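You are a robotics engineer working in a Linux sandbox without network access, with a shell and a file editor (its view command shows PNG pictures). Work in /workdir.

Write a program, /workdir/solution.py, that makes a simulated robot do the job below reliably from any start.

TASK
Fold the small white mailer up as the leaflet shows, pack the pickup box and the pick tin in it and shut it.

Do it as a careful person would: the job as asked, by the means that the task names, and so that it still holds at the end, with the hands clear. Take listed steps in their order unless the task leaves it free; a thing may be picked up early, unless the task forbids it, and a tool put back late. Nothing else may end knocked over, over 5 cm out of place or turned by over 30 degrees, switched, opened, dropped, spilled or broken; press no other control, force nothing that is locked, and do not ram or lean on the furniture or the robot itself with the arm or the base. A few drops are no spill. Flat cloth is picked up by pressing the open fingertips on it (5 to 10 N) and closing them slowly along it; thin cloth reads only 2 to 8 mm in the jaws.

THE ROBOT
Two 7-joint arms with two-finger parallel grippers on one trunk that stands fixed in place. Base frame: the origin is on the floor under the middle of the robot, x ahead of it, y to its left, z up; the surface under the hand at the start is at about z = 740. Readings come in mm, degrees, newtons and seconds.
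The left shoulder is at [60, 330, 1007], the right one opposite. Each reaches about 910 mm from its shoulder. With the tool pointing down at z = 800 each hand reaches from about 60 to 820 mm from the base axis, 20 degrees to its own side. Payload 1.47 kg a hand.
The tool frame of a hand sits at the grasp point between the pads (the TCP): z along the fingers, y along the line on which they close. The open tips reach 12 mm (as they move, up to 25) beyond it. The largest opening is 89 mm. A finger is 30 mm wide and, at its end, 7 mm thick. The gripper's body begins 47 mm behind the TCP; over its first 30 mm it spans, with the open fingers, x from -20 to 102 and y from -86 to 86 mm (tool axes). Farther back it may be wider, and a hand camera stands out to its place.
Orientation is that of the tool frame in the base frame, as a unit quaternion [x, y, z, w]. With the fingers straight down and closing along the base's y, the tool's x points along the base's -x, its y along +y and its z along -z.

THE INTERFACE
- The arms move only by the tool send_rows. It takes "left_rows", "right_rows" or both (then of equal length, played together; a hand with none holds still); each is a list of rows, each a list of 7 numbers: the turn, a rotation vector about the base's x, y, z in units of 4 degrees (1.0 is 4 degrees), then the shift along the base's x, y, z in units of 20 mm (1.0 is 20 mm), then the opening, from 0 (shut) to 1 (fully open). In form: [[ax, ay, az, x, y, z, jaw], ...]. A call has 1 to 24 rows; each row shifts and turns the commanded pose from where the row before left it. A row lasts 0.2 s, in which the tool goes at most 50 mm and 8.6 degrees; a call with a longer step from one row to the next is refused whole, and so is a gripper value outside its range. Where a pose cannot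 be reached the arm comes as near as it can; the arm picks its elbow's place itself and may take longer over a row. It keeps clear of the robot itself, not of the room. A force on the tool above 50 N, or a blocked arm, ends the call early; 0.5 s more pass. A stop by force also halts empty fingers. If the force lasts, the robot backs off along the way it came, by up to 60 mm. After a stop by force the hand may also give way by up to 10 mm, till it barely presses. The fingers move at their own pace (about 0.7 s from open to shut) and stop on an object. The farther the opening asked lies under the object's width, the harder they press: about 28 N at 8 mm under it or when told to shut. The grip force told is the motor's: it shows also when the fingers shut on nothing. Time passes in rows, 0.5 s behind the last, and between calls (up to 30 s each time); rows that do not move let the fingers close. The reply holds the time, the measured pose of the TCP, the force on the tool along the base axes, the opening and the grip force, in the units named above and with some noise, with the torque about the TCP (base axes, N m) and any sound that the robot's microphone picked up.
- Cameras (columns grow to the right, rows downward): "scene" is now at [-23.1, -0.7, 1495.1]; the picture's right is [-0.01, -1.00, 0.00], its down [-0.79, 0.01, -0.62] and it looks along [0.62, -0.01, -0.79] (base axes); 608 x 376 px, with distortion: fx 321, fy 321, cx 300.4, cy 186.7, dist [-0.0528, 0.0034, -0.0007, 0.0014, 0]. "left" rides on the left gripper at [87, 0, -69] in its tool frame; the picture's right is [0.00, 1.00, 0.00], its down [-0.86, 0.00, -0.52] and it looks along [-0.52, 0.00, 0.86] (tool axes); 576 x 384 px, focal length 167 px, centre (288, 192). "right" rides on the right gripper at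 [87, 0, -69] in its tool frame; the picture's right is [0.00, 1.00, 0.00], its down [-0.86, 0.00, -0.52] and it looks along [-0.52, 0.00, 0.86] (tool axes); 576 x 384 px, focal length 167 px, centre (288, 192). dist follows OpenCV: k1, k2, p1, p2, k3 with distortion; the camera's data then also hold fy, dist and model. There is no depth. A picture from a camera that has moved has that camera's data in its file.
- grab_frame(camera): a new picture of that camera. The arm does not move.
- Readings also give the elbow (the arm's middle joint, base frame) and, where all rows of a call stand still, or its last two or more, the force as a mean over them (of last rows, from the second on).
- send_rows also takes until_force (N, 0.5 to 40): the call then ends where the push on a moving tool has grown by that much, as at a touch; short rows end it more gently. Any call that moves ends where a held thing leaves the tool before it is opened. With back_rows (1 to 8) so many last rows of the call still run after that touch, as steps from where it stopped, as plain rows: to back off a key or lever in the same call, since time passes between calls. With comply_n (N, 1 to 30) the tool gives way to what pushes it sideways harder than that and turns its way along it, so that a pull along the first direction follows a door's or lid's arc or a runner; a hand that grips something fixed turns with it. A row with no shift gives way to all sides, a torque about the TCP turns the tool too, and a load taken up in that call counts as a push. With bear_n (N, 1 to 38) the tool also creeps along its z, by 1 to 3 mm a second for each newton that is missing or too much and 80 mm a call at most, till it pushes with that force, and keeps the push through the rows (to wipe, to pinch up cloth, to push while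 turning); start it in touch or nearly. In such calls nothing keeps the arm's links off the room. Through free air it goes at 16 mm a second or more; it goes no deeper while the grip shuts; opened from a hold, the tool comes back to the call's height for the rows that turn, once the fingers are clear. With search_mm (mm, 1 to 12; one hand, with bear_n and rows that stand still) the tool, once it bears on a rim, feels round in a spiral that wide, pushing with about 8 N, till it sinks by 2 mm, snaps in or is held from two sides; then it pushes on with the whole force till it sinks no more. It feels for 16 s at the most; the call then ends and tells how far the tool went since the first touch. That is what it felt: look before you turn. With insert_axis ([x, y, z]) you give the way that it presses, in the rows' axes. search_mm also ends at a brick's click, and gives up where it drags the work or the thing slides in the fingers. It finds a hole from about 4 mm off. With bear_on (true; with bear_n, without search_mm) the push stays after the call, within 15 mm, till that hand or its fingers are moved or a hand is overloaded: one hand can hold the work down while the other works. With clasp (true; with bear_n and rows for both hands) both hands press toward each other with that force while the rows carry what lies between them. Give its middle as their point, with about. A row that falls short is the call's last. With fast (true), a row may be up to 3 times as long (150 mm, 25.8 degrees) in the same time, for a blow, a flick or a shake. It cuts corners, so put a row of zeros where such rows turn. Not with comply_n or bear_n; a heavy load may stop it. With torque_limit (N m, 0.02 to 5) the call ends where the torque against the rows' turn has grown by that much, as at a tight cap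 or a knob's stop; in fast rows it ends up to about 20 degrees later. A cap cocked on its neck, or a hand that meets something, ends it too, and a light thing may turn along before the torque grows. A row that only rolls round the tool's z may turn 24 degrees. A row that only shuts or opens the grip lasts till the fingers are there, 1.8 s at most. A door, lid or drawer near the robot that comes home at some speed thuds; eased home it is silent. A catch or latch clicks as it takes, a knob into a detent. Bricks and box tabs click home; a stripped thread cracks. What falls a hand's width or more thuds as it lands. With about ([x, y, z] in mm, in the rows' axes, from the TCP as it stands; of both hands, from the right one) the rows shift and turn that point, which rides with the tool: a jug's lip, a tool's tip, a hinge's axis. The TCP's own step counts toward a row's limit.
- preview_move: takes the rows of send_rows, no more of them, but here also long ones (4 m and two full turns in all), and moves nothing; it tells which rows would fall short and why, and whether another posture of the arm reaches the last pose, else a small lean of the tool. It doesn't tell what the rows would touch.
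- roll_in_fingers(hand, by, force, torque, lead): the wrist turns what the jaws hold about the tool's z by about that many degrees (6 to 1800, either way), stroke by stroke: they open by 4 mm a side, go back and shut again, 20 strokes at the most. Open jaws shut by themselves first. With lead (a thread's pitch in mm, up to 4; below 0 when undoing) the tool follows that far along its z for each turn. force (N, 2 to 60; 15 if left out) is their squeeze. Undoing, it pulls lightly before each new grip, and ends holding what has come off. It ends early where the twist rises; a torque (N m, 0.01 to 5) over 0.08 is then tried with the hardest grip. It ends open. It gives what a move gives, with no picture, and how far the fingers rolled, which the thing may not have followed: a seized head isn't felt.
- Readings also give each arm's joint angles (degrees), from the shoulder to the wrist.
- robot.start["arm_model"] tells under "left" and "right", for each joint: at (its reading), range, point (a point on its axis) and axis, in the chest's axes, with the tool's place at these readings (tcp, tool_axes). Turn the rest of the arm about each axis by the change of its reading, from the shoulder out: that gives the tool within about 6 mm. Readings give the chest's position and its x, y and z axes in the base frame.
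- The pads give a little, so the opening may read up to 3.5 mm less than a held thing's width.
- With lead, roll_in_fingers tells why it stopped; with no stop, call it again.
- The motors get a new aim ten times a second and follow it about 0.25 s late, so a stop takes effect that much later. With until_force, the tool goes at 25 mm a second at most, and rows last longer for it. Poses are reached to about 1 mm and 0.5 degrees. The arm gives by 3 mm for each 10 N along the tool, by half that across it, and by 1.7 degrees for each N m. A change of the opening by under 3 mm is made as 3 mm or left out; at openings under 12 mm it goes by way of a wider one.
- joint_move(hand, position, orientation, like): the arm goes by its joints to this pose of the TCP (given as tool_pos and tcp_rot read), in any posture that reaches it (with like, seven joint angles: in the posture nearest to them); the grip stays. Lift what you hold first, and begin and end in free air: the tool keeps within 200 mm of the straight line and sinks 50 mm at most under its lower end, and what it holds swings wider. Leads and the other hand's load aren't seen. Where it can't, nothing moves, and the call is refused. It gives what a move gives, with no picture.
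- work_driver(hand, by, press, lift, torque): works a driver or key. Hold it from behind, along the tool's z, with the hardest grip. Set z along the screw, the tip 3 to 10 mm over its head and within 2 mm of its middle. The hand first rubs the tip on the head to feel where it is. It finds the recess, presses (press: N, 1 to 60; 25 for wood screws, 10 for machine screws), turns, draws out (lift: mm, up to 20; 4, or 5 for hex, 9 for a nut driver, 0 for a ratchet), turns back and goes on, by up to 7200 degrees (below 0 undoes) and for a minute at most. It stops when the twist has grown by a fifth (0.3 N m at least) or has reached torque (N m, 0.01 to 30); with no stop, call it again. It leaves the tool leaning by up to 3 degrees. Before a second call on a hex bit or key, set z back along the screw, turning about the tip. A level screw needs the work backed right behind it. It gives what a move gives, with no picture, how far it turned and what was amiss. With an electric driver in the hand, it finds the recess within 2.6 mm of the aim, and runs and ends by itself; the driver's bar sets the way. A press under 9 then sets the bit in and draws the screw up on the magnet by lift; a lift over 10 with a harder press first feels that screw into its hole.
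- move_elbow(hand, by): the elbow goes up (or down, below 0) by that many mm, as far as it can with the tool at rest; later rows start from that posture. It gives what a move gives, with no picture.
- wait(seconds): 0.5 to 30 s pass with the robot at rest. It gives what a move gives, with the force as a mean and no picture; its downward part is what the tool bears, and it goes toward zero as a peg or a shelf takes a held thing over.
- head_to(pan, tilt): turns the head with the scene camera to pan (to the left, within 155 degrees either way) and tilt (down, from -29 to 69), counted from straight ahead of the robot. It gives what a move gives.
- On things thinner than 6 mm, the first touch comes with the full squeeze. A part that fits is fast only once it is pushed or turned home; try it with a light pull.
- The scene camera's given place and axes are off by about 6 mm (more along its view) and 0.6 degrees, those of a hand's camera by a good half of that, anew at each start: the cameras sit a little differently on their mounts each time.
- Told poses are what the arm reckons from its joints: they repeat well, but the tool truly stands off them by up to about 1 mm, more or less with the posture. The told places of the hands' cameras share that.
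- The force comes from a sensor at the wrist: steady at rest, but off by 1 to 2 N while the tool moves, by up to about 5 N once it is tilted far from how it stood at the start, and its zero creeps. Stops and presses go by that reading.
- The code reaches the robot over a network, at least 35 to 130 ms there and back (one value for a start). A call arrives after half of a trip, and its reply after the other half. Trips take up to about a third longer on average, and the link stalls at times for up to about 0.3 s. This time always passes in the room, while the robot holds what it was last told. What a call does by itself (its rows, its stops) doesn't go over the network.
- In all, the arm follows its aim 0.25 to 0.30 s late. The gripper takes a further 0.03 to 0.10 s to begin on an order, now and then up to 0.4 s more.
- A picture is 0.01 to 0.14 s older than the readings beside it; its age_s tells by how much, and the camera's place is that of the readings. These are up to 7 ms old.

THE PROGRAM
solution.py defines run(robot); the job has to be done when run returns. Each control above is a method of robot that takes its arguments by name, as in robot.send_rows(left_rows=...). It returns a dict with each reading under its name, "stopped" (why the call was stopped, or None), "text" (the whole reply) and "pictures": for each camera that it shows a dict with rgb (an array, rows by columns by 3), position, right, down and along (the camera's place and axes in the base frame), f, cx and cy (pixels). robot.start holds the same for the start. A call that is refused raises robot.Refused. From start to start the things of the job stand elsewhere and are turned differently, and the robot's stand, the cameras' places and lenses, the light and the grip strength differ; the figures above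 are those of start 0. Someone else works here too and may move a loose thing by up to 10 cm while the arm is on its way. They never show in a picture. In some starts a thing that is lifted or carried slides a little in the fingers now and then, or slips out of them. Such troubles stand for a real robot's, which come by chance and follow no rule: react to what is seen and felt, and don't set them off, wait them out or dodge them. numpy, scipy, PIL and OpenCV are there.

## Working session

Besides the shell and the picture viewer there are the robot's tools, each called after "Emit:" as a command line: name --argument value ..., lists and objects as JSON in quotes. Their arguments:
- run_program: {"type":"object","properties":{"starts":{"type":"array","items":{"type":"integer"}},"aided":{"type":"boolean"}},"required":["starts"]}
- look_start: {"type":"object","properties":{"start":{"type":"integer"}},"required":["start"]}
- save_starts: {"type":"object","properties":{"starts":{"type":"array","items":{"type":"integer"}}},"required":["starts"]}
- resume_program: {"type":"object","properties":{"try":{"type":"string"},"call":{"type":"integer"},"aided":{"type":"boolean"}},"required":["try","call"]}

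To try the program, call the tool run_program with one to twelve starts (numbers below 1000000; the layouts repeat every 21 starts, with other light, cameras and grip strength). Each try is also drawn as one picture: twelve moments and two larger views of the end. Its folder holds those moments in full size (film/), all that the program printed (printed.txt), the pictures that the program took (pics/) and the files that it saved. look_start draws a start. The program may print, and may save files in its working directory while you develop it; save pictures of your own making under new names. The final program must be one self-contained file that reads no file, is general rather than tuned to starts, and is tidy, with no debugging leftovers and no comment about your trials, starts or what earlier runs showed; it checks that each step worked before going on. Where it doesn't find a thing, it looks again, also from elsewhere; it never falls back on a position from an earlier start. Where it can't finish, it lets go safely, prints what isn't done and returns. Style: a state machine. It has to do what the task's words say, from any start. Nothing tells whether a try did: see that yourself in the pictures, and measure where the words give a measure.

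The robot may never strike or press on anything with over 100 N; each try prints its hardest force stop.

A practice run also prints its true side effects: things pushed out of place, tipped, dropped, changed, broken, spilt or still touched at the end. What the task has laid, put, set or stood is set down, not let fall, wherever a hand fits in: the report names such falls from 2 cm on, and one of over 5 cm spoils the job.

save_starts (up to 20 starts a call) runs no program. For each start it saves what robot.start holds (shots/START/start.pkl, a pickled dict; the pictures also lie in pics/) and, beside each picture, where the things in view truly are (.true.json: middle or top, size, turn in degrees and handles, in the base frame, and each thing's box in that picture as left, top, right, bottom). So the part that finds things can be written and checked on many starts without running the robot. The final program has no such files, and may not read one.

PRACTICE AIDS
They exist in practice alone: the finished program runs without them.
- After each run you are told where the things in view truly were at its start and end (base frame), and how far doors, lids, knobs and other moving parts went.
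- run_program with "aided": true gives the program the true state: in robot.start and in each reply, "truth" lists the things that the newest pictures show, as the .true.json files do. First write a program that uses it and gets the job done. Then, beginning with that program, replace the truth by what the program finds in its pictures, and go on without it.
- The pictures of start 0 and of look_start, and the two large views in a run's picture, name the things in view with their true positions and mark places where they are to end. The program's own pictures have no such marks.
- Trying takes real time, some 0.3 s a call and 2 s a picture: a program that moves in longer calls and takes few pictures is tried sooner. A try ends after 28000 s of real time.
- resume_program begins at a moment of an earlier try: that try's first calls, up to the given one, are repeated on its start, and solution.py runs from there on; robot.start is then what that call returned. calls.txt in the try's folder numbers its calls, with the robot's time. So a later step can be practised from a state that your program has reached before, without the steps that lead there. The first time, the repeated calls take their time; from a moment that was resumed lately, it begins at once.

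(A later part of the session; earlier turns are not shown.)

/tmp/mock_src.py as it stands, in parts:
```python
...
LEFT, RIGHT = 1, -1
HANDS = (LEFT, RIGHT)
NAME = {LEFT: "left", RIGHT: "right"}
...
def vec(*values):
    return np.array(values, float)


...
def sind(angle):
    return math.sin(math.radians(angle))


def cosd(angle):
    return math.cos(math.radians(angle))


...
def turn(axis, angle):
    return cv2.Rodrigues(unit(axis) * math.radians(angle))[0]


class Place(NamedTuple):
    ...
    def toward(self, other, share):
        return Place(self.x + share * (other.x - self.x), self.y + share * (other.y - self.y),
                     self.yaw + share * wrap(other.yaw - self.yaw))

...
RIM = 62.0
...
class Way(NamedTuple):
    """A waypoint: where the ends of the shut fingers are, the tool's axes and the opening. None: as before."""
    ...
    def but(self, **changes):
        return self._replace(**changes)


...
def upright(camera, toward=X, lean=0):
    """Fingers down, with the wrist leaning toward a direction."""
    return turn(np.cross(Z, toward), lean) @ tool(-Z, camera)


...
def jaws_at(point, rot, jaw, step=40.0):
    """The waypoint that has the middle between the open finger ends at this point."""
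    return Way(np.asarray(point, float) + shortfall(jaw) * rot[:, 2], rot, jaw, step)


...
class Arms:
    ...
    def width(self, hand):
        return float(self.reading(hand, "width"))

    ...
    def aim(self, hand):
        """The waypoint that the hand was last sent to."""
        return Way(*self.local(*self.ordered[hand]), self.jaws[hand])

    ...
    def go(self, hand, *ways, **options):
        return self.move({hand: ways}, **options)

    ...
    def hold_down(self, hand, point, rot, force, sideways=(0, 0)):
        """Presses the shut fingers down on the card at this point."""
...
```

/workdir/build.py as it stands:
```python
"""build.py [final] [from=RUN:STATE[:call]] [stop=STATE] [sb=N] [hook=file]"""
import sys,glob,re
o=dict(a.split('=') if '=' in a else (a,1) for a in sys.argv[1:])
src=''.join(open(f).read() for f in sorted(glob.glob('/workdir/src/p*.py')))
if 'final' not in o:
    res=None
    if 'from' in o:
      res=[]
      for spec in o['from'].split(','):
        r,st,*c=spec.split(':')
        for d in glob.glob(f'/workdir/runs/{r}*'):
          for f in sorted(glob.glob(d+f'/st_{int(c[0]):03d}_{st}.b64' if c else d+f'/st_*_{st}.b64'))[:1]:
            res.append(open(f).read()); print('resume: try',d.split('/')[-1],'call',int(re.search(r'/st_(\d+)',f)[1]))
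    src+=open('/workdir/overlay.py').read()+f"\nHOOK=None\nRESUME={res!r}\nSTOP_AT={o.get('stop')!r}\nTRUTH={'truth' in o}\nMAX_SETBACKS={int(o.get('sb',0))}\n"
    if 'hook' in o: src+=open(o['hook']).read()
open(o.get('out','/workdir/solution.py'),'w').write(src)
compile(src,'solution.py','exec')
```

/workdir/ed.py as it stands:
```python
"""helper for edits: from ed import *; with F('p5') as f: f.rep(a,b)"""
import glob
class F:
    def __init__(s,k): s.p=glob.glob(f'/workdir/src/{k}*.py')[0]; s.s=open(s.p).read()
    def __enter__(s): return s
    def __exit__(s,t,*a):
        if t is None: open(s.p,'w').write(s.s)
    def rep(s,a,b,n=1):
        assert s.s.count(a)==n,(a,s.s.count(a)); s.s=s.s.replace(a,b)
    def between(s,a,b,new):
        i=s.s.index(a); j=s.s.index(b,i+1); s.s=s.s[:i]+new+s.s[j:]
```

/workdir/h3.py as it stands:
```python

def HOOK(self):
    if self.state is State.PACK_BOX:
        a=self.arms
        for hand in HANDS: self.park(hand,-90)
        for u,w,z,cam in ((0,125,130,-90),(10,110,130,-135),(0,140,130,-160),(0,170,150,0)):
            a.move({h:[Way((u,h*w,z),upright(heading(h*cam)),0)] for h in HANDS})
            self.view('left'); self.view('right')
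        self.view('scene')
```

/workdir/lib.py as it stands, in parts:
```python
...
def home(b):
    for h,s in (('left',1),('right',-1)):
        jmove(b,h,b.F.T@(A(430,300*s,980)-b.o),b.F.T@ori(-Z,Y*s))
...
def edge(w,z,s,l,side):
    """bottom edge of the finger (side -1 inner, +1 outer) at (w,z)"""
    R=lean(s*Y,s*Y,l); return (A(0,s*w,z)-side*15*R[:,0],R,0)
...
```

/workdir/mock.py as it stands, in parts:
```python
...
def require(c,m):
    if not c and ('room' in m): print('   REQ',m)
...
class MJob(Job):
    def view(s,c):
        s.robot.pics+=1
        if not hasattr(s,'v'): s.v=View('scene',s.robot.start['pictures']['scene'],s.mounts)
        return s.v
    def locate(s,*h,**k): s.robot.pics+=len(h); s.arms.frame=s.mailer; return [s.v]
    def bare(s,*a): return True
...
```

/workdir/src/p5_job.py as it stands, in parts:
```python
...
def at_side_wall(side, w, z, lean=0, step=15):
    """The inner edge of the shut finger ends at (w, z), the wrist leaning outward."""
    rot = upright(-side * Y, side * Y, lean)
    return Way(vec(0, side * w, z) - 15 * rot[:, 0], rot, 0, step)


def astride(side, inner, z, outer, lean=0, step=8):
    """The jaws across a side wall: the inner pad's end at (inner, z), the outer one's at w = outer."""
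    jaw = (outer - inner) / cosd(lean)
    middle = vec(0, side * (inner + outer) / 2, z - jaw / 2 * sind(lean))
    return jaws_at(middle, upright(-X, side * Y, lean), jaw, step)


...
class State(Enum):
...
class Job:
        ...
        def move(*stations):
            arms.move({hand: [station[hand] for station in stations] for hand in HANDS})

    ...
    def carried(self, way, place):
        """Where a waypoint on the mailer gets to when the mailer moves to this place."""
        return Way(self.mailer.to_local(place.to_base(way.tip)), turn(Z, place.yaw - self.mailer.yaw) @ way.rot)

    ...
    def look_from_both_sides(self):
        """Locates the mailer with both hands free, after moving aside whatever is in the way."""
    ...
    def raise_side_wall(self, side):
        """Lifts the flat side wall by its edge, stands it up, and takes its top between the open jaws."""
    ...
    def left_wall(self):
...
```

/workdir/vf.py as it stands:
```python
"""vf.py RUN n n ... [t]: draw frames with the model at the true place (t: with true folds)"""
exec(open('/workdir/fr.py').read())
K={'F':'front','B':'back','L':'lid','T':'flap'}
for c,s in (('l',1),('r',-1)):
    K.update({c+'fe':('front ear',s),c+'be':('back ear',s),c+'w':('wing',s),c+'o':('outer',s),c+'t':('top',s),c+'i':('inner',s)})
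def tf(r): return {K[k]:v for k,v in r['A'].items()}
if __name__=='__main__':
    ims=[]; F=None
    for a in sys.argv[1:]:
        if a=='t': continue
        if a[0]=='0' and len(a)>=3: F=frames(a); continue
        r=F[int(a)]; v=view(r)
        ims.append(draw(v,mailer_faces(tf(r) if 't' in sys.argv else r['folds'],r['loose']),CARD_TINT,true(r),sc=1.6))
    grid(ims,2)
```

```bash
cd /workdir; python3 lg.py 053 135 -v | sed 's/left_wall:[0-9]*>//; s/right_wall:[0-9]*>//' | cut -c1-170
```

```text
##### 053_start0
135 roll_inner_wall:1248  |L 0,80,11 F0,-5,5 w15.5 |r -2,-86,45 F0,1,6 w50.0 # M@494,-48,0,0 li=101 lo=89 lt=72 rfe=77 rbe=75 F=91 B=90
136 roll_inner_wall:1251  |L 0,83,11 F-0,-3,5 w9.2 |r -2,-86,45 F0,1,6 w50.5 # li=110 lt=70
137 roll_inner_wall:1253  |L -0,83,11 F7,-2,19 w9.2 |r -2,-86,45 F0,0,6 w50.0 # M@494,-47,0,0 rfe=77 rbe=74
138 roll_inner_wall:1253  |L -0,83,11 F4,-4,21 w9.2 |r -2,-86,45 F1,1,6 w50.0 # li=109
139 roll_inner_wall:1253  |L -0,83,11 F3,-2,22 w9.2 |r -2,-86,45 F0,1,6 w50.0 # lt=72
140 roll_inner_wall:1253  |L -0,83,11 F2,-1,24 w9.2 |r -2,-86,45 F0,1,6 w50.0 # li=108 lt=72
141 roll_inner_wall:1254  |L -0,83,11 F-1,0,5 w9.2 |r -2,-86,45 F0,0,6 w50.5 # M@494,-47,742,0,0 li=107 lt=73
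142 roll_inner_wall:1257  |L -2,83,9 F-0,0,0 w14.0 |r -2,-86,45 F-0,1,6 w50.5 # li=104 lt=75
143 roll_inner_wall:1251  |L -0,84,9 F-2,-1,0 w9.2 |r -2,-86,45 F0,0,6 w50.0 # M@494,-47,742,-1,0 lt=76 rfe=76
144 roll_inner_wall:1253  |L -2,84,8 F7,-3,18 w9.2 |r -2,-85,45 F0,1,6 w50.0 # M@494,-46,0,0 rbe=73
145 roll_inner_wall:1253  |L -2,84,8 F3,-3,22 w9.2 |r -2,-85,45 F1,1,6 w50.0 #
146 roll_inner_wall:1253  |L -2,84,8 F3,-2,22 w9.2 |r -2,-85,45 F1,1,6 w50.0 # lt=76 rfe=75
147 roll_inner_wall:1253  |L -2,84,8 F4,-1,24 w9.2 |r -2,-85,45 F1,1,6 w50.0 # li=103
148 roll_inner_wall:1254  |L -2,84,8 F-2,0,3 w9.2 |r -2,-86,45 F0,1,6 w50.0 # M@494,-46,742,0,0 lt=78
149 roll_inner_wall:1257  |L -3,84,5 F-0,0,0 w14.5 |r -2,-86,45 F0,0,6 w50.0 # li=102
150 roll_inner_wall:1258  |L -0,79,89 F-0,0,0 w40.5 |r -2,-86,45 F1,0,6 w50.0 # L=-17
151 roll_inner_wall:1259>seat:1268  |L 0,80,100 F-0,0,0 |r -2,-86,45 F0,0,7 w50.0 #
152 roll_inner_wall:1259>seat:1269  |L -0,79,71 F-0,0,0 |r -2,-86,45 F0,0,6 w50.0 #
153 roll_inner_wall:1259>seat:1269  |L -1,80,64 F5,-2,17 |r -2,-86,45 F1,0,6 w50.0 # M@494,-46,0,0 lt=84 rbe=72 li=95 >> heard: click, click
154 roll_inner_wall:1259>seat:1269  |L -1,79,63 F6,-0,18 |r -2,-86,45 F0,0,6 w50.0 # lt=88 li=92
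155 roll_inner_wall:1259>seat:1269  |L -1,79,63 F4,-1,20 |r -2,-86,45 F1,0,6 w50.0 # lt=92 li=89
156 roll_inner_wall:1259>seat:1269  |L -1,79,63 F5,-0,20 |r -2,-86,45 F0,1,6 w50.0 # lt=92 rfe=74 lo=90 li=88
157 roll_inner_wall:1259>seat:1269  |L -1,79,62 F3,1,21 |r -2,-86,45 F0,1,6 w50.0 # lt=94 li=87
158 left_wall:1287  |L -0,85,100 F-0,0,0 |R 0,-139,128 F1,1,0 # M@490,-45,1,0 lt=93 lo=90 rbe=70 rfe=72
===== RIGHT_WALL after call 158 L=-17 B=90 F=91 lbe=90 rbe=70 rfe=72 lfe=90 li=87 lt=93 lo=90
159 park:919  |R -1,-269,248 F0,1,0 #
160 park:920  |R -0,-268,248 F0,1,0 #
161 park:919  |L 0.0,269,250 F-1,0,0 #
162 park:920  |L 1,270,251 F-0,0,0 #
163 right_wall:1293  |L -0,89,150 F0,0,0.0 |R 0,-149,148 F1,1,0.0 #
164 locate:883 left #
165 locate:883 right #
   fit ['left', 'right'] 50 491,-44,1 share 0.73
   locate: err 1.1,1.1,0.1 before 4.1,-0.0,-1.1
   fit ['left', 'right'] 5 577,254,-74 share 0.59
   fit ['left', 'right'] 25 595,-347,43 share 0.51
166 seat:1268  |L 0,80,100 F-0,0,0 #
167 seat:1269  |L 1,79,71 F-0,0,0 #
168 seat:1269  |L -1,81,63 F2,-1,25 # M@490,-45,743,1,1 lt=94
169 seat:1269  |L -1,80,63 F2,0,24 # M@490,-45,1,0 li=86
170 seat:1269  |L -1,80,63 F2,2,23 # lo=90
171 seat:1269  |L -1,80,63 F1,1,24 #
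172 locate:883 right #
   fit ['right'] 50 491,-45,1 share 0.88
   locate: err 0.6,0.3,0.2 before 1.1,1.1,0.1
173 raise_side_wall:1226  |l -0,80,63 F1,0,24 |R -1,-239,128 F0,1,0 # M@492,-45,2,0 B=89 rw=-2
174 raise_side_wall:1228  |l -0,80,63 F1,1,24 |R -1,-233,6 F1,1,1 # rfe=79
175 raise_side_wall:1230  |l -0,80,63 F2,0,24 |R 1,-226,0 F-2,-10,10 #
176 raise_side_wall:1231  |l -0,80,63 F1,0,24 |R 1,-226,0 F-3,-8,9 #
177 raise_side_wall:1231  |l -0,80,63 F1,1,24 |R 1,-226,1 F-3,-10,7 # M@492,-45,3,0
178 raise_side_wall:1231  |l -0,80,63 F1,1,24 |R 1,-226,0 F-4,-7,7 #
179 raise_side_wall:1231  |l -0,80,63 F1,1,24 |R 1,-226,1 F-3,-8,5 #
180 raise_side_wall:1233  |l -0,80,63 F1,1,24 |R 2,-223,21 F-0,-6,1 # M@492,-44,3,0 ri=8 rt=8 ro=2
181 raise_side_wall:1234  |R -0,-77,91 F1,1,0 # M@494,-13,2,0 lo=90 rbe=77 L=-16 ro=1
182 raise_side_wall:1236  |R -1,-68,91 F0,0,0.0 #
183 raise_side_wall:1239 right #
!!!!! SETBACK the side wall has not come up
184 let_go:929  |L -8,105,133 F-0,0,0 w12.0 # rt=-1
185 let_go:929  |R -1,-68,179 F0,1,0 w12.0 #
===== RIGHT_WALL after call 185 L=-16 B=89 F=91 lbe=90 rbe=77 rfe=79 lfe=90 li=86 lt=94 lo=90 rw=-2 ri=8
```

```bash
cd /workdir
python3 - <<'E'
from ed import *
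with F('p5') as f:
    f.between('''    def square_up(self):''','''    # ---- the ears and the side walls''','''    def grip_front_wall(self, hand, lean):
        """Pinches the front wall from above, which also sets it upright; gives the waypoint of the grip."""
        grip = Way(vec(-54, hand * 42, 22), upright(hand * Y, hand * Y, lean))
        self.arms.go(hand, Way(grip.tip - 8 * X - 85 * grip.rot[:, 2], grip.rot, 50), Way(grip.tip - 8 * X, step=20),
                     grip.but(jaw=0, rows=3))
        require(1.5 < self.arms.width(hand) < 6, "the front wall is not in the jaws")
        self.folds["front"] = 90
        return grip

    def leave_front_wall(self, hand):
        tip, rot, *_ = self.arms.aim(hand)
        self.arms.go(hand, Way(jaw=30), Way(rows=2), Way(tip - 70 * rot[:, 2], step=25))

    def square_up(self):
        """Draws the mailer by its front wall to where it stands square before the robot."""
        arms, goal = self.arms, self.layout.square
        arms.move({LEFT: [Way((-110, 45, 150), upright(Y), 40)], RIGHT: [Way((150, -120, 270), upright(Y), 0)]})
        self.locate(*HANDS)
        grip = self.grip_front_wall(LEFT, 0)
        arms.go(LEFT, *(self.carried(grip, self.mailer.toward(goal, share)) for share in np.linspace(0, 1, 12)[1:]))
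        self.mailer = arms.frame = goal
        self.leave_front_wall(LEFT)
        return State.RIGHT_EARS

''')
    f.between('''    def raise_side_wall(self, side):''','''    def left_wall(self):''','''    def raise_side_wall(self, side):
        """Stands the side wall up and takes its top between the open jaws; the other hand holds the front wall."""
        arms = self.arms

        def at(w, z, lean=0, step=15):
            return at_side_wall(side, w, z, lean, step)

        def arc(angle, lean, radius=85):
            return at(88.2 + radius * cosd(angle), 1.5 + radius * sind(angle), lean)

        grip = self.grip_front_wall(-side, 20)
        self.locate(side)
        # Ears that stand out would jam the wall, so they are pushed in once more.
        arms.go(side, Way((0, side * 150, 25), upright(side * Y), 36), Way((0, side * 84, 25), step=15),
                Way((0, side * 150, 40)), Way((0, side * 240, 130), upright(X), 0))
        # The mailer is tipped, so that the fingers get under the wall's edge.
        pivot, tipped = vec(0, -side * 88, 0), turn(side * X, 9)
        arms.move({side: [at(235, 110, 10, 40), at(230, 24, 34, 30), at(190, 22, 34)],
                   -side: [Way(pivot + tipped @ (grip.tip - pivot), tipped @ grip.rot)]})
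        arms.move({side: [Way(), arc(15, 34), arc(30, 34), arc(45, 34), arc(60, 34), arc(75, 30), arc(90, 20, 88),
                          arc(100, 10, 92), at(62, 93)], -side: [grip.but(tip=grip.tip - 2 * Z, rows=3)]})
        arms.go(side, Way((0, side * 69, 93), upright(-X), 0))
        self.folds["outer", side] = 90
        self.loose.add(("outer", side))
        require(self.bare([self.view(NAME[side])], {("outer", side): 0}), "the side wall has not come up")
        arms.go(side, *(astride(side, 69, 93, 69 + jaw) for jaw in (12, 25, 38, 50)), astride(side, 52, 82, 102, step=10))

    def roll_inner_wall(self, side):
        """Rolls the inner wall over the ears, lets its tabs drop into their slots and presses them home."""
        arms, heard = self.arms, self.arms.clicks
        arms.go(side, *(astride(side, *station) for station in (
            (45, 72, 98, 5), (43, 64, 94, 15), (43, 60, 90, 20), (42, 44, 90, 15), (47, 30, 90, 10), (54, 18, 90, 5),
            (58, 10, 90), (60, 8, 90))))
        arms.go(side, astride(side, 66, 8, 90), astride(side, 72, 8, 90).but(rows=2), astride(side, 77, 8, 90).but(rows=2))
        for _ in range(2):
            # The tabs find their slots as a pinch that bears down on the doubled wall is eased.
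            arms.go(side, astride(side, 80, 11, 90).but(jaw=0, rows=2))
            require(7 < arms.width(side) < 13, "the side wall is not doubled between the jaws")
            tip = arms.tip(side) * (1, 1, 0) + 4 * Z
            arms.go(side, Way(tip + side * 1.5 * Y, step=4))
            arms.go(side, Way(jaw=12.5, rows=2))
            arms.go(side, Way(tip - side * 1.5 * Y, rows=3))
        arms.go(side, astride(side, 60, 7, 100).but(rows=2), astride(side, 60, 90, 100, step=25))
        rot = upright(-X, side * Y, 15)
        arms.go(side, Way((0, side * 80, 100), rot, 0))
        arms.hold_down(side, (0, side * 80, RIM), rot, 25, (0, -side * 3))
        arms.go(side, Way((0, side * 80, 66), step=6), Way((0, side * 90, 110)))
        require(arms.clicks > heard, "the tabs did not click home")
        self.folds.update({"front": 89, "back": 89} | {(name, side): 90 for name in (
            "outer", "top", "inner", "front ear", "back ear")})
        self.loose -= {("outer", side)}

''')
    f.between('''    def left_wall(self):''','''    # ---- packing''','''    def left_wall(self):
        arms = self.arms
        self.look_from_both_sides()
        self.raise_side_wall(LEFT)

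        # The right hand draws its two ears together, which stands both end walls upright.
        def brace(u, z, jaw, step=40):
            return jaws_at((u, -86, z), upright(-Y), jaw, step)

        self.leave_front_wall(RIGHT)
        arms.go(RIGHT, brace(3, 80, 88), brace(3, 68, 88), brace(2, 52, 88, 5))
        arms.go(RIGHT, brace(1, 50, 80), brace(0, 48, 72), brace(-1, 47, 64), brace(-2, 46, 56), brace(-3, 45, 50),
                Way(rows=2))
        self.roll_inner_wall(LEFT)
        arms.go(RIGHT, Way((0, -86, 75)), Way((0, -140, 130), jaw=0))
        return State.RIGHT_WALL

    def right_wall(self):
        self.look_from_both_sides()
        self.raise_side_wall(RIGHT)
        self.roll_inner_wall(RIGHT)
        self.leave_front_wall(LEFT)
        self.loose = {"lid"}
        return State.PACK_BOX

''')
E
python3 build.py from=048:LEFT_WALL truth hook=h3.py; python3 mock.py 0 | cut -c1-200 | grep -v shut_lid
```

```text
resume: try 048_start16 call 132
resume: try 048_start9 call 132
resume: try 048_start0 call 109
SURVEY t 0
   joint_move left survey:982 [-15. -30. -14. 137.  -7.  73.  66.]
   joint_move right survey:982 [-15. -30. -14. 137.  -7.  73.  66.]
TURN_BLANK t 13
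LIFT_LID t 21
BACK_WALL t 58
FRONT_WALL t 72
SQUARE_UP t 114
RIGHT_EARS t 123
   joint_move right ears:1210>look_from_both_sides:1203 [ -1. -16.   7. 126.   2.  70.  95.]
LEFT_EARS t 159
   joint_move right ears:1210>look_from_both_sides:1203 [ -1. -16.   7. 126.   2.  70.  95.]
LEFT_WALL t 198
   joint_move left left_wall:1279>look_from_both_sides:1203 [  0. -16.  10. 125.   3.  70.  99.]
RIGHT_WALL t 265
     reach right_wall:1295>look_from_both_sides:1203 left [ -14.   -7.   28.  128.   22.   57. -175.] 16
     reach right_wall:1295>look_from_both_sides:1203 left [  -3.  -11.   13.  129.   20.   61. -175.] 26
     reach right_wall:1295>look_from_both_sides:1203 left [  11.  -14.   -4.  129.   16.   64. -175.] 26
     reach right_wall:1295>look_from_both_sides:1203 left [  25.  -18.  -21.  128.    9.   68. -175.] 17
   joint_move left right_wall:1295>look_from_both_sides:1203 [  0. -16.  10. 125.   3.  70.  99.]
PACK_BOX t 330
     reach pack_box:1327>pack:1307 right [ -23.   -5.   37.  128.   22.   54. -175.] 20
     reach pack_box:1327>pack:1307 right [ -12.   -8.   22.  129.   21.   58. -175.] 35
     reach pack_box:1327>pack:1307 right [   4.  -11.    2.  129.   17.   61. -175.] 38
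     reach pack_box:1327>pack:1307 right [  23.  -15.  -19.  129.   11.   65. -175.] 29
     reach pack_box:1327>pack:1307 right [  38.  -21.  -36.  128.    3.   69. -175.] 11
   joint_move right pack_box:1327>pack:1307 [ -1. -16.   7. 126.   2.  70.  95.]
   joint_move left pack_box:1327>pack:1307 [  0. -16.  10. 125.   3.  70. -64.]
PACK_TIN t 370
   joint_move left pack_tin:1334>pack:1307 [  0. -16.  10. 125.   3.  70.  99.]
   joint_move right pack_tin:1334>pack:1307 [  -1.  -16.    7.  126.    2.   70. -130.]
WINGS t 406
   joint_move left wings:1356>park:920 [   0.  -16.   10.  125.    3.   70. -126.]
   joint_move right wings:1356>park:920 [  -1.  -16.    7.  126.    2.   70. -130.]
SHUT_LID t 440
The mailer is folded, packed and shut.
start 0 edge 392 turned [502  15 -65] square [500. -15.   0.] t 488 calls 226 pics 47
      front_wall:1167>crease:957 arms close (10-gap) 37
      front_wall:1167>crease:960 arms close (10-gap) 44
      front_wall:1167>crease:962 arms close (10-gap) 30
      ears:1214 right jump 29
      ears:1217 right jump 38
      ears:1214 left jump 39
      ears:1217 left jump 43
      right_wall:1295>look_from_both_sides:1203 left reach 26
      pack_box:1327>pack:1307 right reach 38
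```

Emit:
resume_program --try "048_start0" --call 109 --aided true

```text
start 0: the program ran to its end; ended at 256 s after 39 calls; force stops 0; side effects: none; picture: runs/054_start0/film.png
truly, at the start (base frame, mm): small white mailer middle [568.0, -66.0, 741.0], turned -94.0 degrees; pickup box middle [579.0, 262.0, 749.0], turned -73.0 degrees; small white mailer inside top [572.0, -66.0, 743.0], turned -94.0 degrees; pick tin middle [594.0, -343.0, 748.0], turned -3.0 degrees; small white mailer right inner wall middle [555.0, -248.0, 741.0], turned to 0.0 degrees (shut 90.0, open 0.0); small white mailer right wall top middle [557.0, -216.0, 741.0], turned to 0.0 degrees (shut 90.0, open 0.0); small white mailer right outer wall middle [560.0, -183.0, 741.0], turned to -0.0 degrees (shut 90.0, open 0.0); small white mailer right front ear middle [478.0, -168.0, 741.0], turned to -0.0 degrees (shut 90.0, open 0.0); small white mailer right back ear middle [642.0, -180.0, 741.0], turned to 0.0 degrees (shut 90.0, open 0.0); small white mailer front wall middle [485.0, -59.0, 741.0], turned to 0.0 degrees (shut 90.0, open 0.0); small white mailer right lid wing middle [726.0, -176.0, 741.0], turned to 0.0 degrees (shut 90.0, open 0.0); small white mailer back wall middle [652.0, -72.0, 741.0], turned to -0.0 degrees (shut 90.0, open 0.0); small white mailer lid middle [733.0, -78.0, 741.0], turned to -0.0 degrees (shut 90.0, open 0.0); lamp jewel middle [448.0, -230.0, 585.0], turned -90.0 degrees; small white mailer left front ear middle [494.0, 49.0, 741.0], turned to -0.0 degrees (shut 90.0, open 0.0); amplifier chassis middle [520.0, 455.0, 624.0], turned -90.0 degrees
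truly, at the end (base frame, mm): small white mailer middle [499.0, -42.0, 741.0], turned -92.0 degrees; pickup box middle [579.0, 262.0, 749.0], turned -73.0 degrees; small white mailer inside top [503.0, -43.0, 743.0], turned -92.0 degrees; pick tin middle [594.0, -343.0, 748.0], turned -3.0 degrees; small white mailer right lid wing middle [568.0, -144.0, 851.0], turned to 0.0 degrees (shut 90.0, open 0.0); small white mailer lid middle [572.0, -45.0, 850.0], turned to -16.6 degrees (shut 90.0, open 0.0); small white mailer right front ear middle [463.0, -137.0, 769.0], turned to 60.9 degrees (shut 90.0, open 0.0); small white mailer right back ear middle [530.0, -141.0, 770.0], turned to 59.4 degrees (shut 90.0, open 0.0); small white mailer tuck flap middle [597.0, -46.0, 924.0], turned to -0.7 degrees (shut 90.0, open 0.0); small white mailer left lid wing middle [576.0, 53.0, 851.0], turned to 0.1 degrees (shut 90.0, open 0.0); small white mailer right outer wall middle [495.0, -160.0, 742.0], turned to 0.5 degrees (shut 90.0, open 0.0); small white mailer left wall top middle [503.0, 43.0, 802.0], turned to 70.6 degrees (shut 90.0, open 0.0); small white mailer front wall middle [446.0, -40.0, 771.0], turned to 91.4 degrees (shut 90.0, open 0.0); small white mailer back wall middle [554.0, -45.0, 771.0], turned to 88.2 degrees (shut 90.0, open 0.0); small white mailer right wall top middle [494.0, -193.0, 742.0], turned to 0.4 degrees (shut 90.0, open 0.0); small white mailer right inner wall middle [492.0, -225.0, 743.0], turned to 0.1 degrees (shut 90.0, open 0.0)
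truly, parts that move: small white mailer right inner wall turns from 90 (shut) to 0 (open) degrees: 0 at the start, 0 to 0.1 on the way, 0.1 at the end; small white mailer right wall top turns from 90 (shut) to 0 (open) degrees: 0 at the start, 0 to 0.5 on the way, 0.4 at the end; small white mailer right outer wall turns from 90 (shut) to 0 (open) degrees: -0 at the start, -0 to 8.6 on the way, 0.5 at the end; small white mailer right front ear turns from 90 (shut) to 0 (open) degrees: -0 at the start, -0 to 78.8 on the way, 60.9 at the end; small white mailer right back ear turns from 90 (shut) to 0 (open) degrees: 0 at the start, 0 to 77.7 on the way, 59.4 at the end; small white mailer front wall turns from 90 (shut) to 0 (open) degrees: 0 at the start, 0 to 92.5 on the way, 91.4 at the end; small white mailer right lid wing turns from 90 (shut) to 0 (open) degrees: 0 at the start, 0 to 0 on the way, 0 at the end; small white mailer back wall turns from 90 (shut) to 0 (open) degrees: -0 at the start, -0 to 91.4 on the way, 88.2 at the end
call 146 LEFT_WALL: the tabs did not click home
stop before LEFT_WALL call 148 t 255.5 L=-17 B=88 F=91 lbe=90 rbe=59 rfe=61 lfe=90 li=108 lt=71 lo=90
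end t 255.5 calls 148 T=-1 L=-17 B=88 F=91 lbe=90 rbe=59 rfe=61 lfe=90 ro=1 li=108 lt=71 lo=90
```

```bash
cd /workdir; python3 lg.py 054 116 | sed 's/left_wall:[0-9]*>//; s/right_wall:[0-9]*>//' | cut -c1-170
```

```text
##### 054_start0
   locate: err 0.8,-0.8,-0.2 before 1.0,-1.7,-0.2
117 raise_side_wall:1235>grip_front_wall:1176  |R -54,-43,22 F0,1,0 w2.8 # M@494,-45,742,0,0 F=90
118 locate:883 left # M@494,-46,742,0,0
   locate: err 1.2,-0.6,-0.3 before -0.2,1.2,-0.2
119 raise_side_wall:1238  |L -1,240,130 F-0,0,0 # M@494,-45,742,0,0
120 raise_side_wall:1242  |L -0,202,13 F-0,1,0 |R -54,-46,29 F0,1,0 w2.8 # M@495,-48,755,0,9 ro=9 B=64
121 raise_side_wall:1244  |L -0,78,94 F0,2,1 |R -53,-43,22 F1,-0,4 w3.2 # M@497,-48,742,-1,0 li=12 lt=28 lo=90 lfe=90 lbe=92 ro=1
122 raise_side_wall:1246  |L -1,69,93 F1,1,1 |hF0,0.0,4 # M@496,-48,742,0,0 li=10 lt=30
124 raise_side_wall:1250  |L -1,78,80 F-0,1,2 w50.8 |hF1,0,5 # M@496,-48,742,-1,0 li=12 lt=50 lbe=95
125 leave_front_wall:1184  |R -54,-66,86 F0,1,0 w30.0 # M@497,-52,-1,0 li=11 lt=52 ro=0
126 left_wall:1287  |R 4,-86,43 F-0,-1,6 w90.5 # M@497,-53,0,0 li=10 lt=53 rbe=78
127 left_wall:1288  |R -0,-85,48 F0,1,8 w52.0 # lbe=90 F=92
128 roll_inner_wall:1255  |L -1,72,10 F-0,-4,4 w30.0 |hF0,1,6 # li=63 lo=89 lt=98 rfe=77 rbe=76 F=91 B=91
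129 roll_inner_wall:1258  |L -1,80,11 F-1,-4,6 w16.0 |hF0,1,6 # M@497,-49,0,0 li=100 lt=73 rfe=70 rbe=70
130 roll_inner_wall:1261  |L -1,84,11 F1,-3,0 w9.2 |hF0,1,7 # M@497,-48,742,0,0 li=111 lo=90 lt=69 rfe=67 rbe=68 B=91
131 roll_inner_wall:1264  |L -1,84,11 F-4,1,14 w9.2 |hF1,1,6 # M@497,-48,0,0
132 roll_inner_wall:1265  |L -1,83,12 F0,-2,0 w12.8 |hF0,1,6 # M@497,-47,742,0,0 li=106 rfe=66 rbe=67
133 roll_inner_wall:1266  |L -1,83,5 F0,0,4 w13.2 |hF0,0,6 # M@497,-47,0,0 rfe=65 rbe=66
134 roll_inner_wall:1261  |L -2,86,10 F-0,0,-2 w9.5 |hF-0,-0,6 # M@497,-46,744,0,2 li=111 rfe=64 rbe=65 ro=2
135 roll_inner_wall:1264  |L -2,86,5 F2,-1,1 w9.2 |hF0,1,6 # M@497,-46,742,0,0 li=110 rfe=63 ro=1
136 roll_inner_wall:1265  |L -3,87,5 F2,-0,3 w12.5 |hF0,1,6 # M@497,-46,0,0 rbe=64
137 roll_inner_wall:1266  |L -3,85,4 F1,1,3 w12.5 |hF0,1,6 # li=109
138 roll_inner_wall:1267  |L -1,80,90 F0,0,0 w39.5 |hF0,-0,6 # M@497,-46,742,0,0 rfe=62 L=-18
140 roll_inner_wall:1270  |L -1,80,71 F-0,1,0 |hF0,0,6 # M@497,-46,742,0,1
141 roll_inner_wall:1270  |L -1,81,64 F4,-1,21 |hF1,1,6 # M@497,-46,0,0 lt=71 li=108 rbe=63
143 roll_inner_wall:1270  |L -1,81,64 F2,2,22 |hF1,0,6 # M@496,-46,0,0
146 roll_inner_wall:1271  |L -2,90,110 F-0,1,0 |hF1,0,6 # M@496,-46,742,0,0
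!!!!! SETBACK the tabs did not click home
148 let_go:929  |R -1,-87,136 F1,1,0 w62.8 # M@499,-42,-2,0 L=-17 rfe=61 rbe=59 B=88
===== LEFT_WALL after call 148 L=-17 B=88 F=91 lbe=90 rbe=59 rfe=61 lfe=90 li=108 lt=71 lo=90
```

```bash
cd /workdir && ls && wc -l src/*.py && cat src/p1_base.py
```

```text
build.py
cal.py
cal2.py
cal3.py
chk.py
cmp.py
e1.py
e2.py
ed.py
ev.py
fitc.py
fr.py
geo.py
h1.py
h2.py
h3.py
js.py
kin.py
lg.py
lib.py
mk.py
mock.py
mont.py
ortho.py
overlay.py
pics
rec.py
runs
shots
show.py
solution.py
src
src_048
start0
t.py
t2.py
top.py
tv.py
v
vf.py
  172 src/p1_base.py
  229 src/p2_arms.py
  222 src/p3_eyes.py
  107 src/p4_plan.py
  692 src/p5_job.py
 1422 total
"""Folds the small white mailer as its leaflet shows, packs the pickup box and the pick tin, and shuts it.

Lengths are in mm, angles in degrees, forces in N. Most moves are written in the mailer's frame: its origin
lies on the table under the middle of the base, u (x) points to the lid, v (y) to the left and z up;
w is the distance from the middle toward the side that is being worked on.
"""
import math
import re
from collections import Counter
from dataclasses import dataclass
from enum import Enum, auto
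from typing import NamedTuple

import cv2
import numpy as np
from scipy.optimize import least_squares
from scipy.spatial.transform import Rotation

TABLE = 740.0
X, Y, Z = np.eye(3)
LEFT, RIGHT = 1, -1
HANDS = (LEFT, RIGHT)
NAME = {LEFT: "left", RIGHT: "right"}


class Setback(Exception):
    """A step did not work out."""


def require(condition, complaint):
    if not condition:
        raise Setback(complaint)


# ---------------------------------------------------------------- geometry

def vec(*values):
    return np.array(values, float)


def unit(v):
    return np.asarray(v, float) / np.linalg.norm(v)


def sind(angle):
    return math.sin(math.radians(angle))


def cosd(angle):
    return math.cos(math.radians(angle))


def wrap(angle, period=360):
    return (angle + period / 2) % period - period / 2


def heading(angle):
    return vec(cosd(angle), sind(angle), 0)


def turn(axis, angle):
    return cv2.Rodrigues(unit(axis) * math.radians(angle))[0]


class Place(NamedTuple):
    """A frame that lies on the table."""
    x: float
    y: float
    yaw: float = 0.0

    @property
    def axes(self):
        return turn(Z, self.yaw)

    def to_base(self, points):
        return np.asarray(points, float) @ self.axes.T + vec(self.x, self.y, TABLE)

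    def to_local(self, points):
        return (np.asarray(points, float) - vec(self.x, self.y, TABLE)) @ self.axes

    def toward(self, other, share):
        return Place(self.x + share * (other.x - self.x), self.y + share * (other.y - self.y),
                     self.yaw + share * wrap(other.yaw - self.yaw))

    def distance(self, other):
        return math.hypot(other.x - self.x, other.y - self.y)


# ---------------------------------------------------------------- the things

CARD = 3.0
RIM = 62.0


def mailer_cut():
    """The blank's panels: name -> (parent, point on the crease, direction of the crease, outline when flat)."""
    def across(half):
        return half + [(u, -v) for u, v in reversed(half)]

    cut = {
        "base": (None, None, None, across([(-54, 88.2), (54, 88.2)])),
        "front": ("base", (-54, 0), Y, across([(-101.5, 0.1), (-104.5, 8), (-112.4, 11), (-112.4, 85), (-54, 85)])),
        "back": ("base", (54, 0), -Y, across([(54, 85), (113.2, 85)])),
        "lid": ("back", (113.2, 0), -Y, across([(113.2, 77.2), (218, 77.2)])),
        "flap": ("lid", (218, 0), -Y, across([(218, 72), (253.5, 72), (264.5, 65.5), (270, 54)])),
    }
    ear = [(56.5, 85), (110, 85), (109.5, 108), (95.3, 134.5), (56.5, 134.5)]
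    wing = [(115, 77.2), (118, 87.5), (124, 98.5), (134, 109), (147, 119.5), (159, 126.5), (193, 126.5), (211, 77.2)]
    for s in HANDS:
        for name, parent, w, outline in (
                ("front ear", "front", 85, [(-u, v) for u, v in ear]),
                ("back ear", "back", 85, ear),
                ("wing", "lid", 77.2, wing),
                ("outer", "base", 88.2, [(-55.3, 88.2), (55.3, 88.2), (55.3, 147.5), (-55.3, 147.5)]),
                ("top", ("outer", s), 147.2, [(-51.3, 147.2), (51.3, 147.2), (51.3, 154.1), (-51.3, 154.1)]),
                ("inner", ("top", s), 154.1, [(-51.8, 154.1), (51.8, 154.1), (47.8, 211), (-47.8, 211)])):
            cut[name, s] = (parent, (0, s * w), s * X, [(u, s * v) for u, v in outline])
    return cut


CUT = mailer_cut()


class Face(NamedTuple):
    """A flat face of a thing."""
    corners: np.ndarray
    normal: np.ndarray
    firm: bool = True  # Its edges are known well enough to measure the thing's place by.
    plain: bool = True  # It shows the thing's own tint, not the glow of the table.


def mailer_faces(folds, loose=()):
    """Both faces of each panel, with the creases bent by the angles in folds. Loose panels may stand otherwise."""
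    poses, faces = {}, []
    for name, (parent, point, axis, outline) in CUT.items():
        rot, shift, firm = poses.get(parent, (np.eye(3), vec(0, 0, CARD / 2), True))
        if folds.get(name):
            bend, pivot = turn(axis, folds[name]), vec(*point, 0)
            rot, shift = rot @ bend, rot @ (pivot - bend @ pivot) + shift
        firm = firm and name not in loose
        poses[name] = rot, shift, firm
        middle = np.c_[outline, np.zeros(len(outline))] @ rot.T + shift
        for normal in (rot[:, 2], -rot[:, 2]):
            plain = normal[2] > 0.5 or normal @ (middle.mean(0) - RIM / 2 * Z) < 0
            faces += [Face(middle + side * CARD / 2 * normal, normal, firm, plain) for side in ((1,) if plain else (1, -1))]
    return faces


def prism_faces(outline, bottom, top):
    low, high = (np.c_[outline, np.full(len(outline), z)] for z in (bottom, top))
    return [Face(high, Z)] + [Face(np.array([low[i - 1], low[i], high[i], high[i - 1]]),
                                   unit(np.cross(low[i] - low[i - 1], Z))) for i in range(len(low))]


@dataclass(eq=False)
class Item:
    """A thing to be packed. Its own x runs along the fingers' width, its y across the jaws."""
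    name: str
    faces: list
    tint: tuple  # range of its warmth, see View
    mark: str  # the colour that nothing else has
    width: float
    radius: float
    yaws: tuple  # the turns in which it looks different


BOX = Item("pickup box", prism_faces([(46, 21), (-46, 21), (-46, -21), (46, -21)], 0, 19), (-9, -0.25), "teal",
           42, 50, tuple(range(-180, 0, 10)))
TIN = Item("pick tin", prism_faces([25 * heading(a)[:2] for a in range(0, 360, 15)], 8, 16), (0.2, 9), "orange",
           50, 25, (0,))
CARD_TINT = (-9, -0.2)
```

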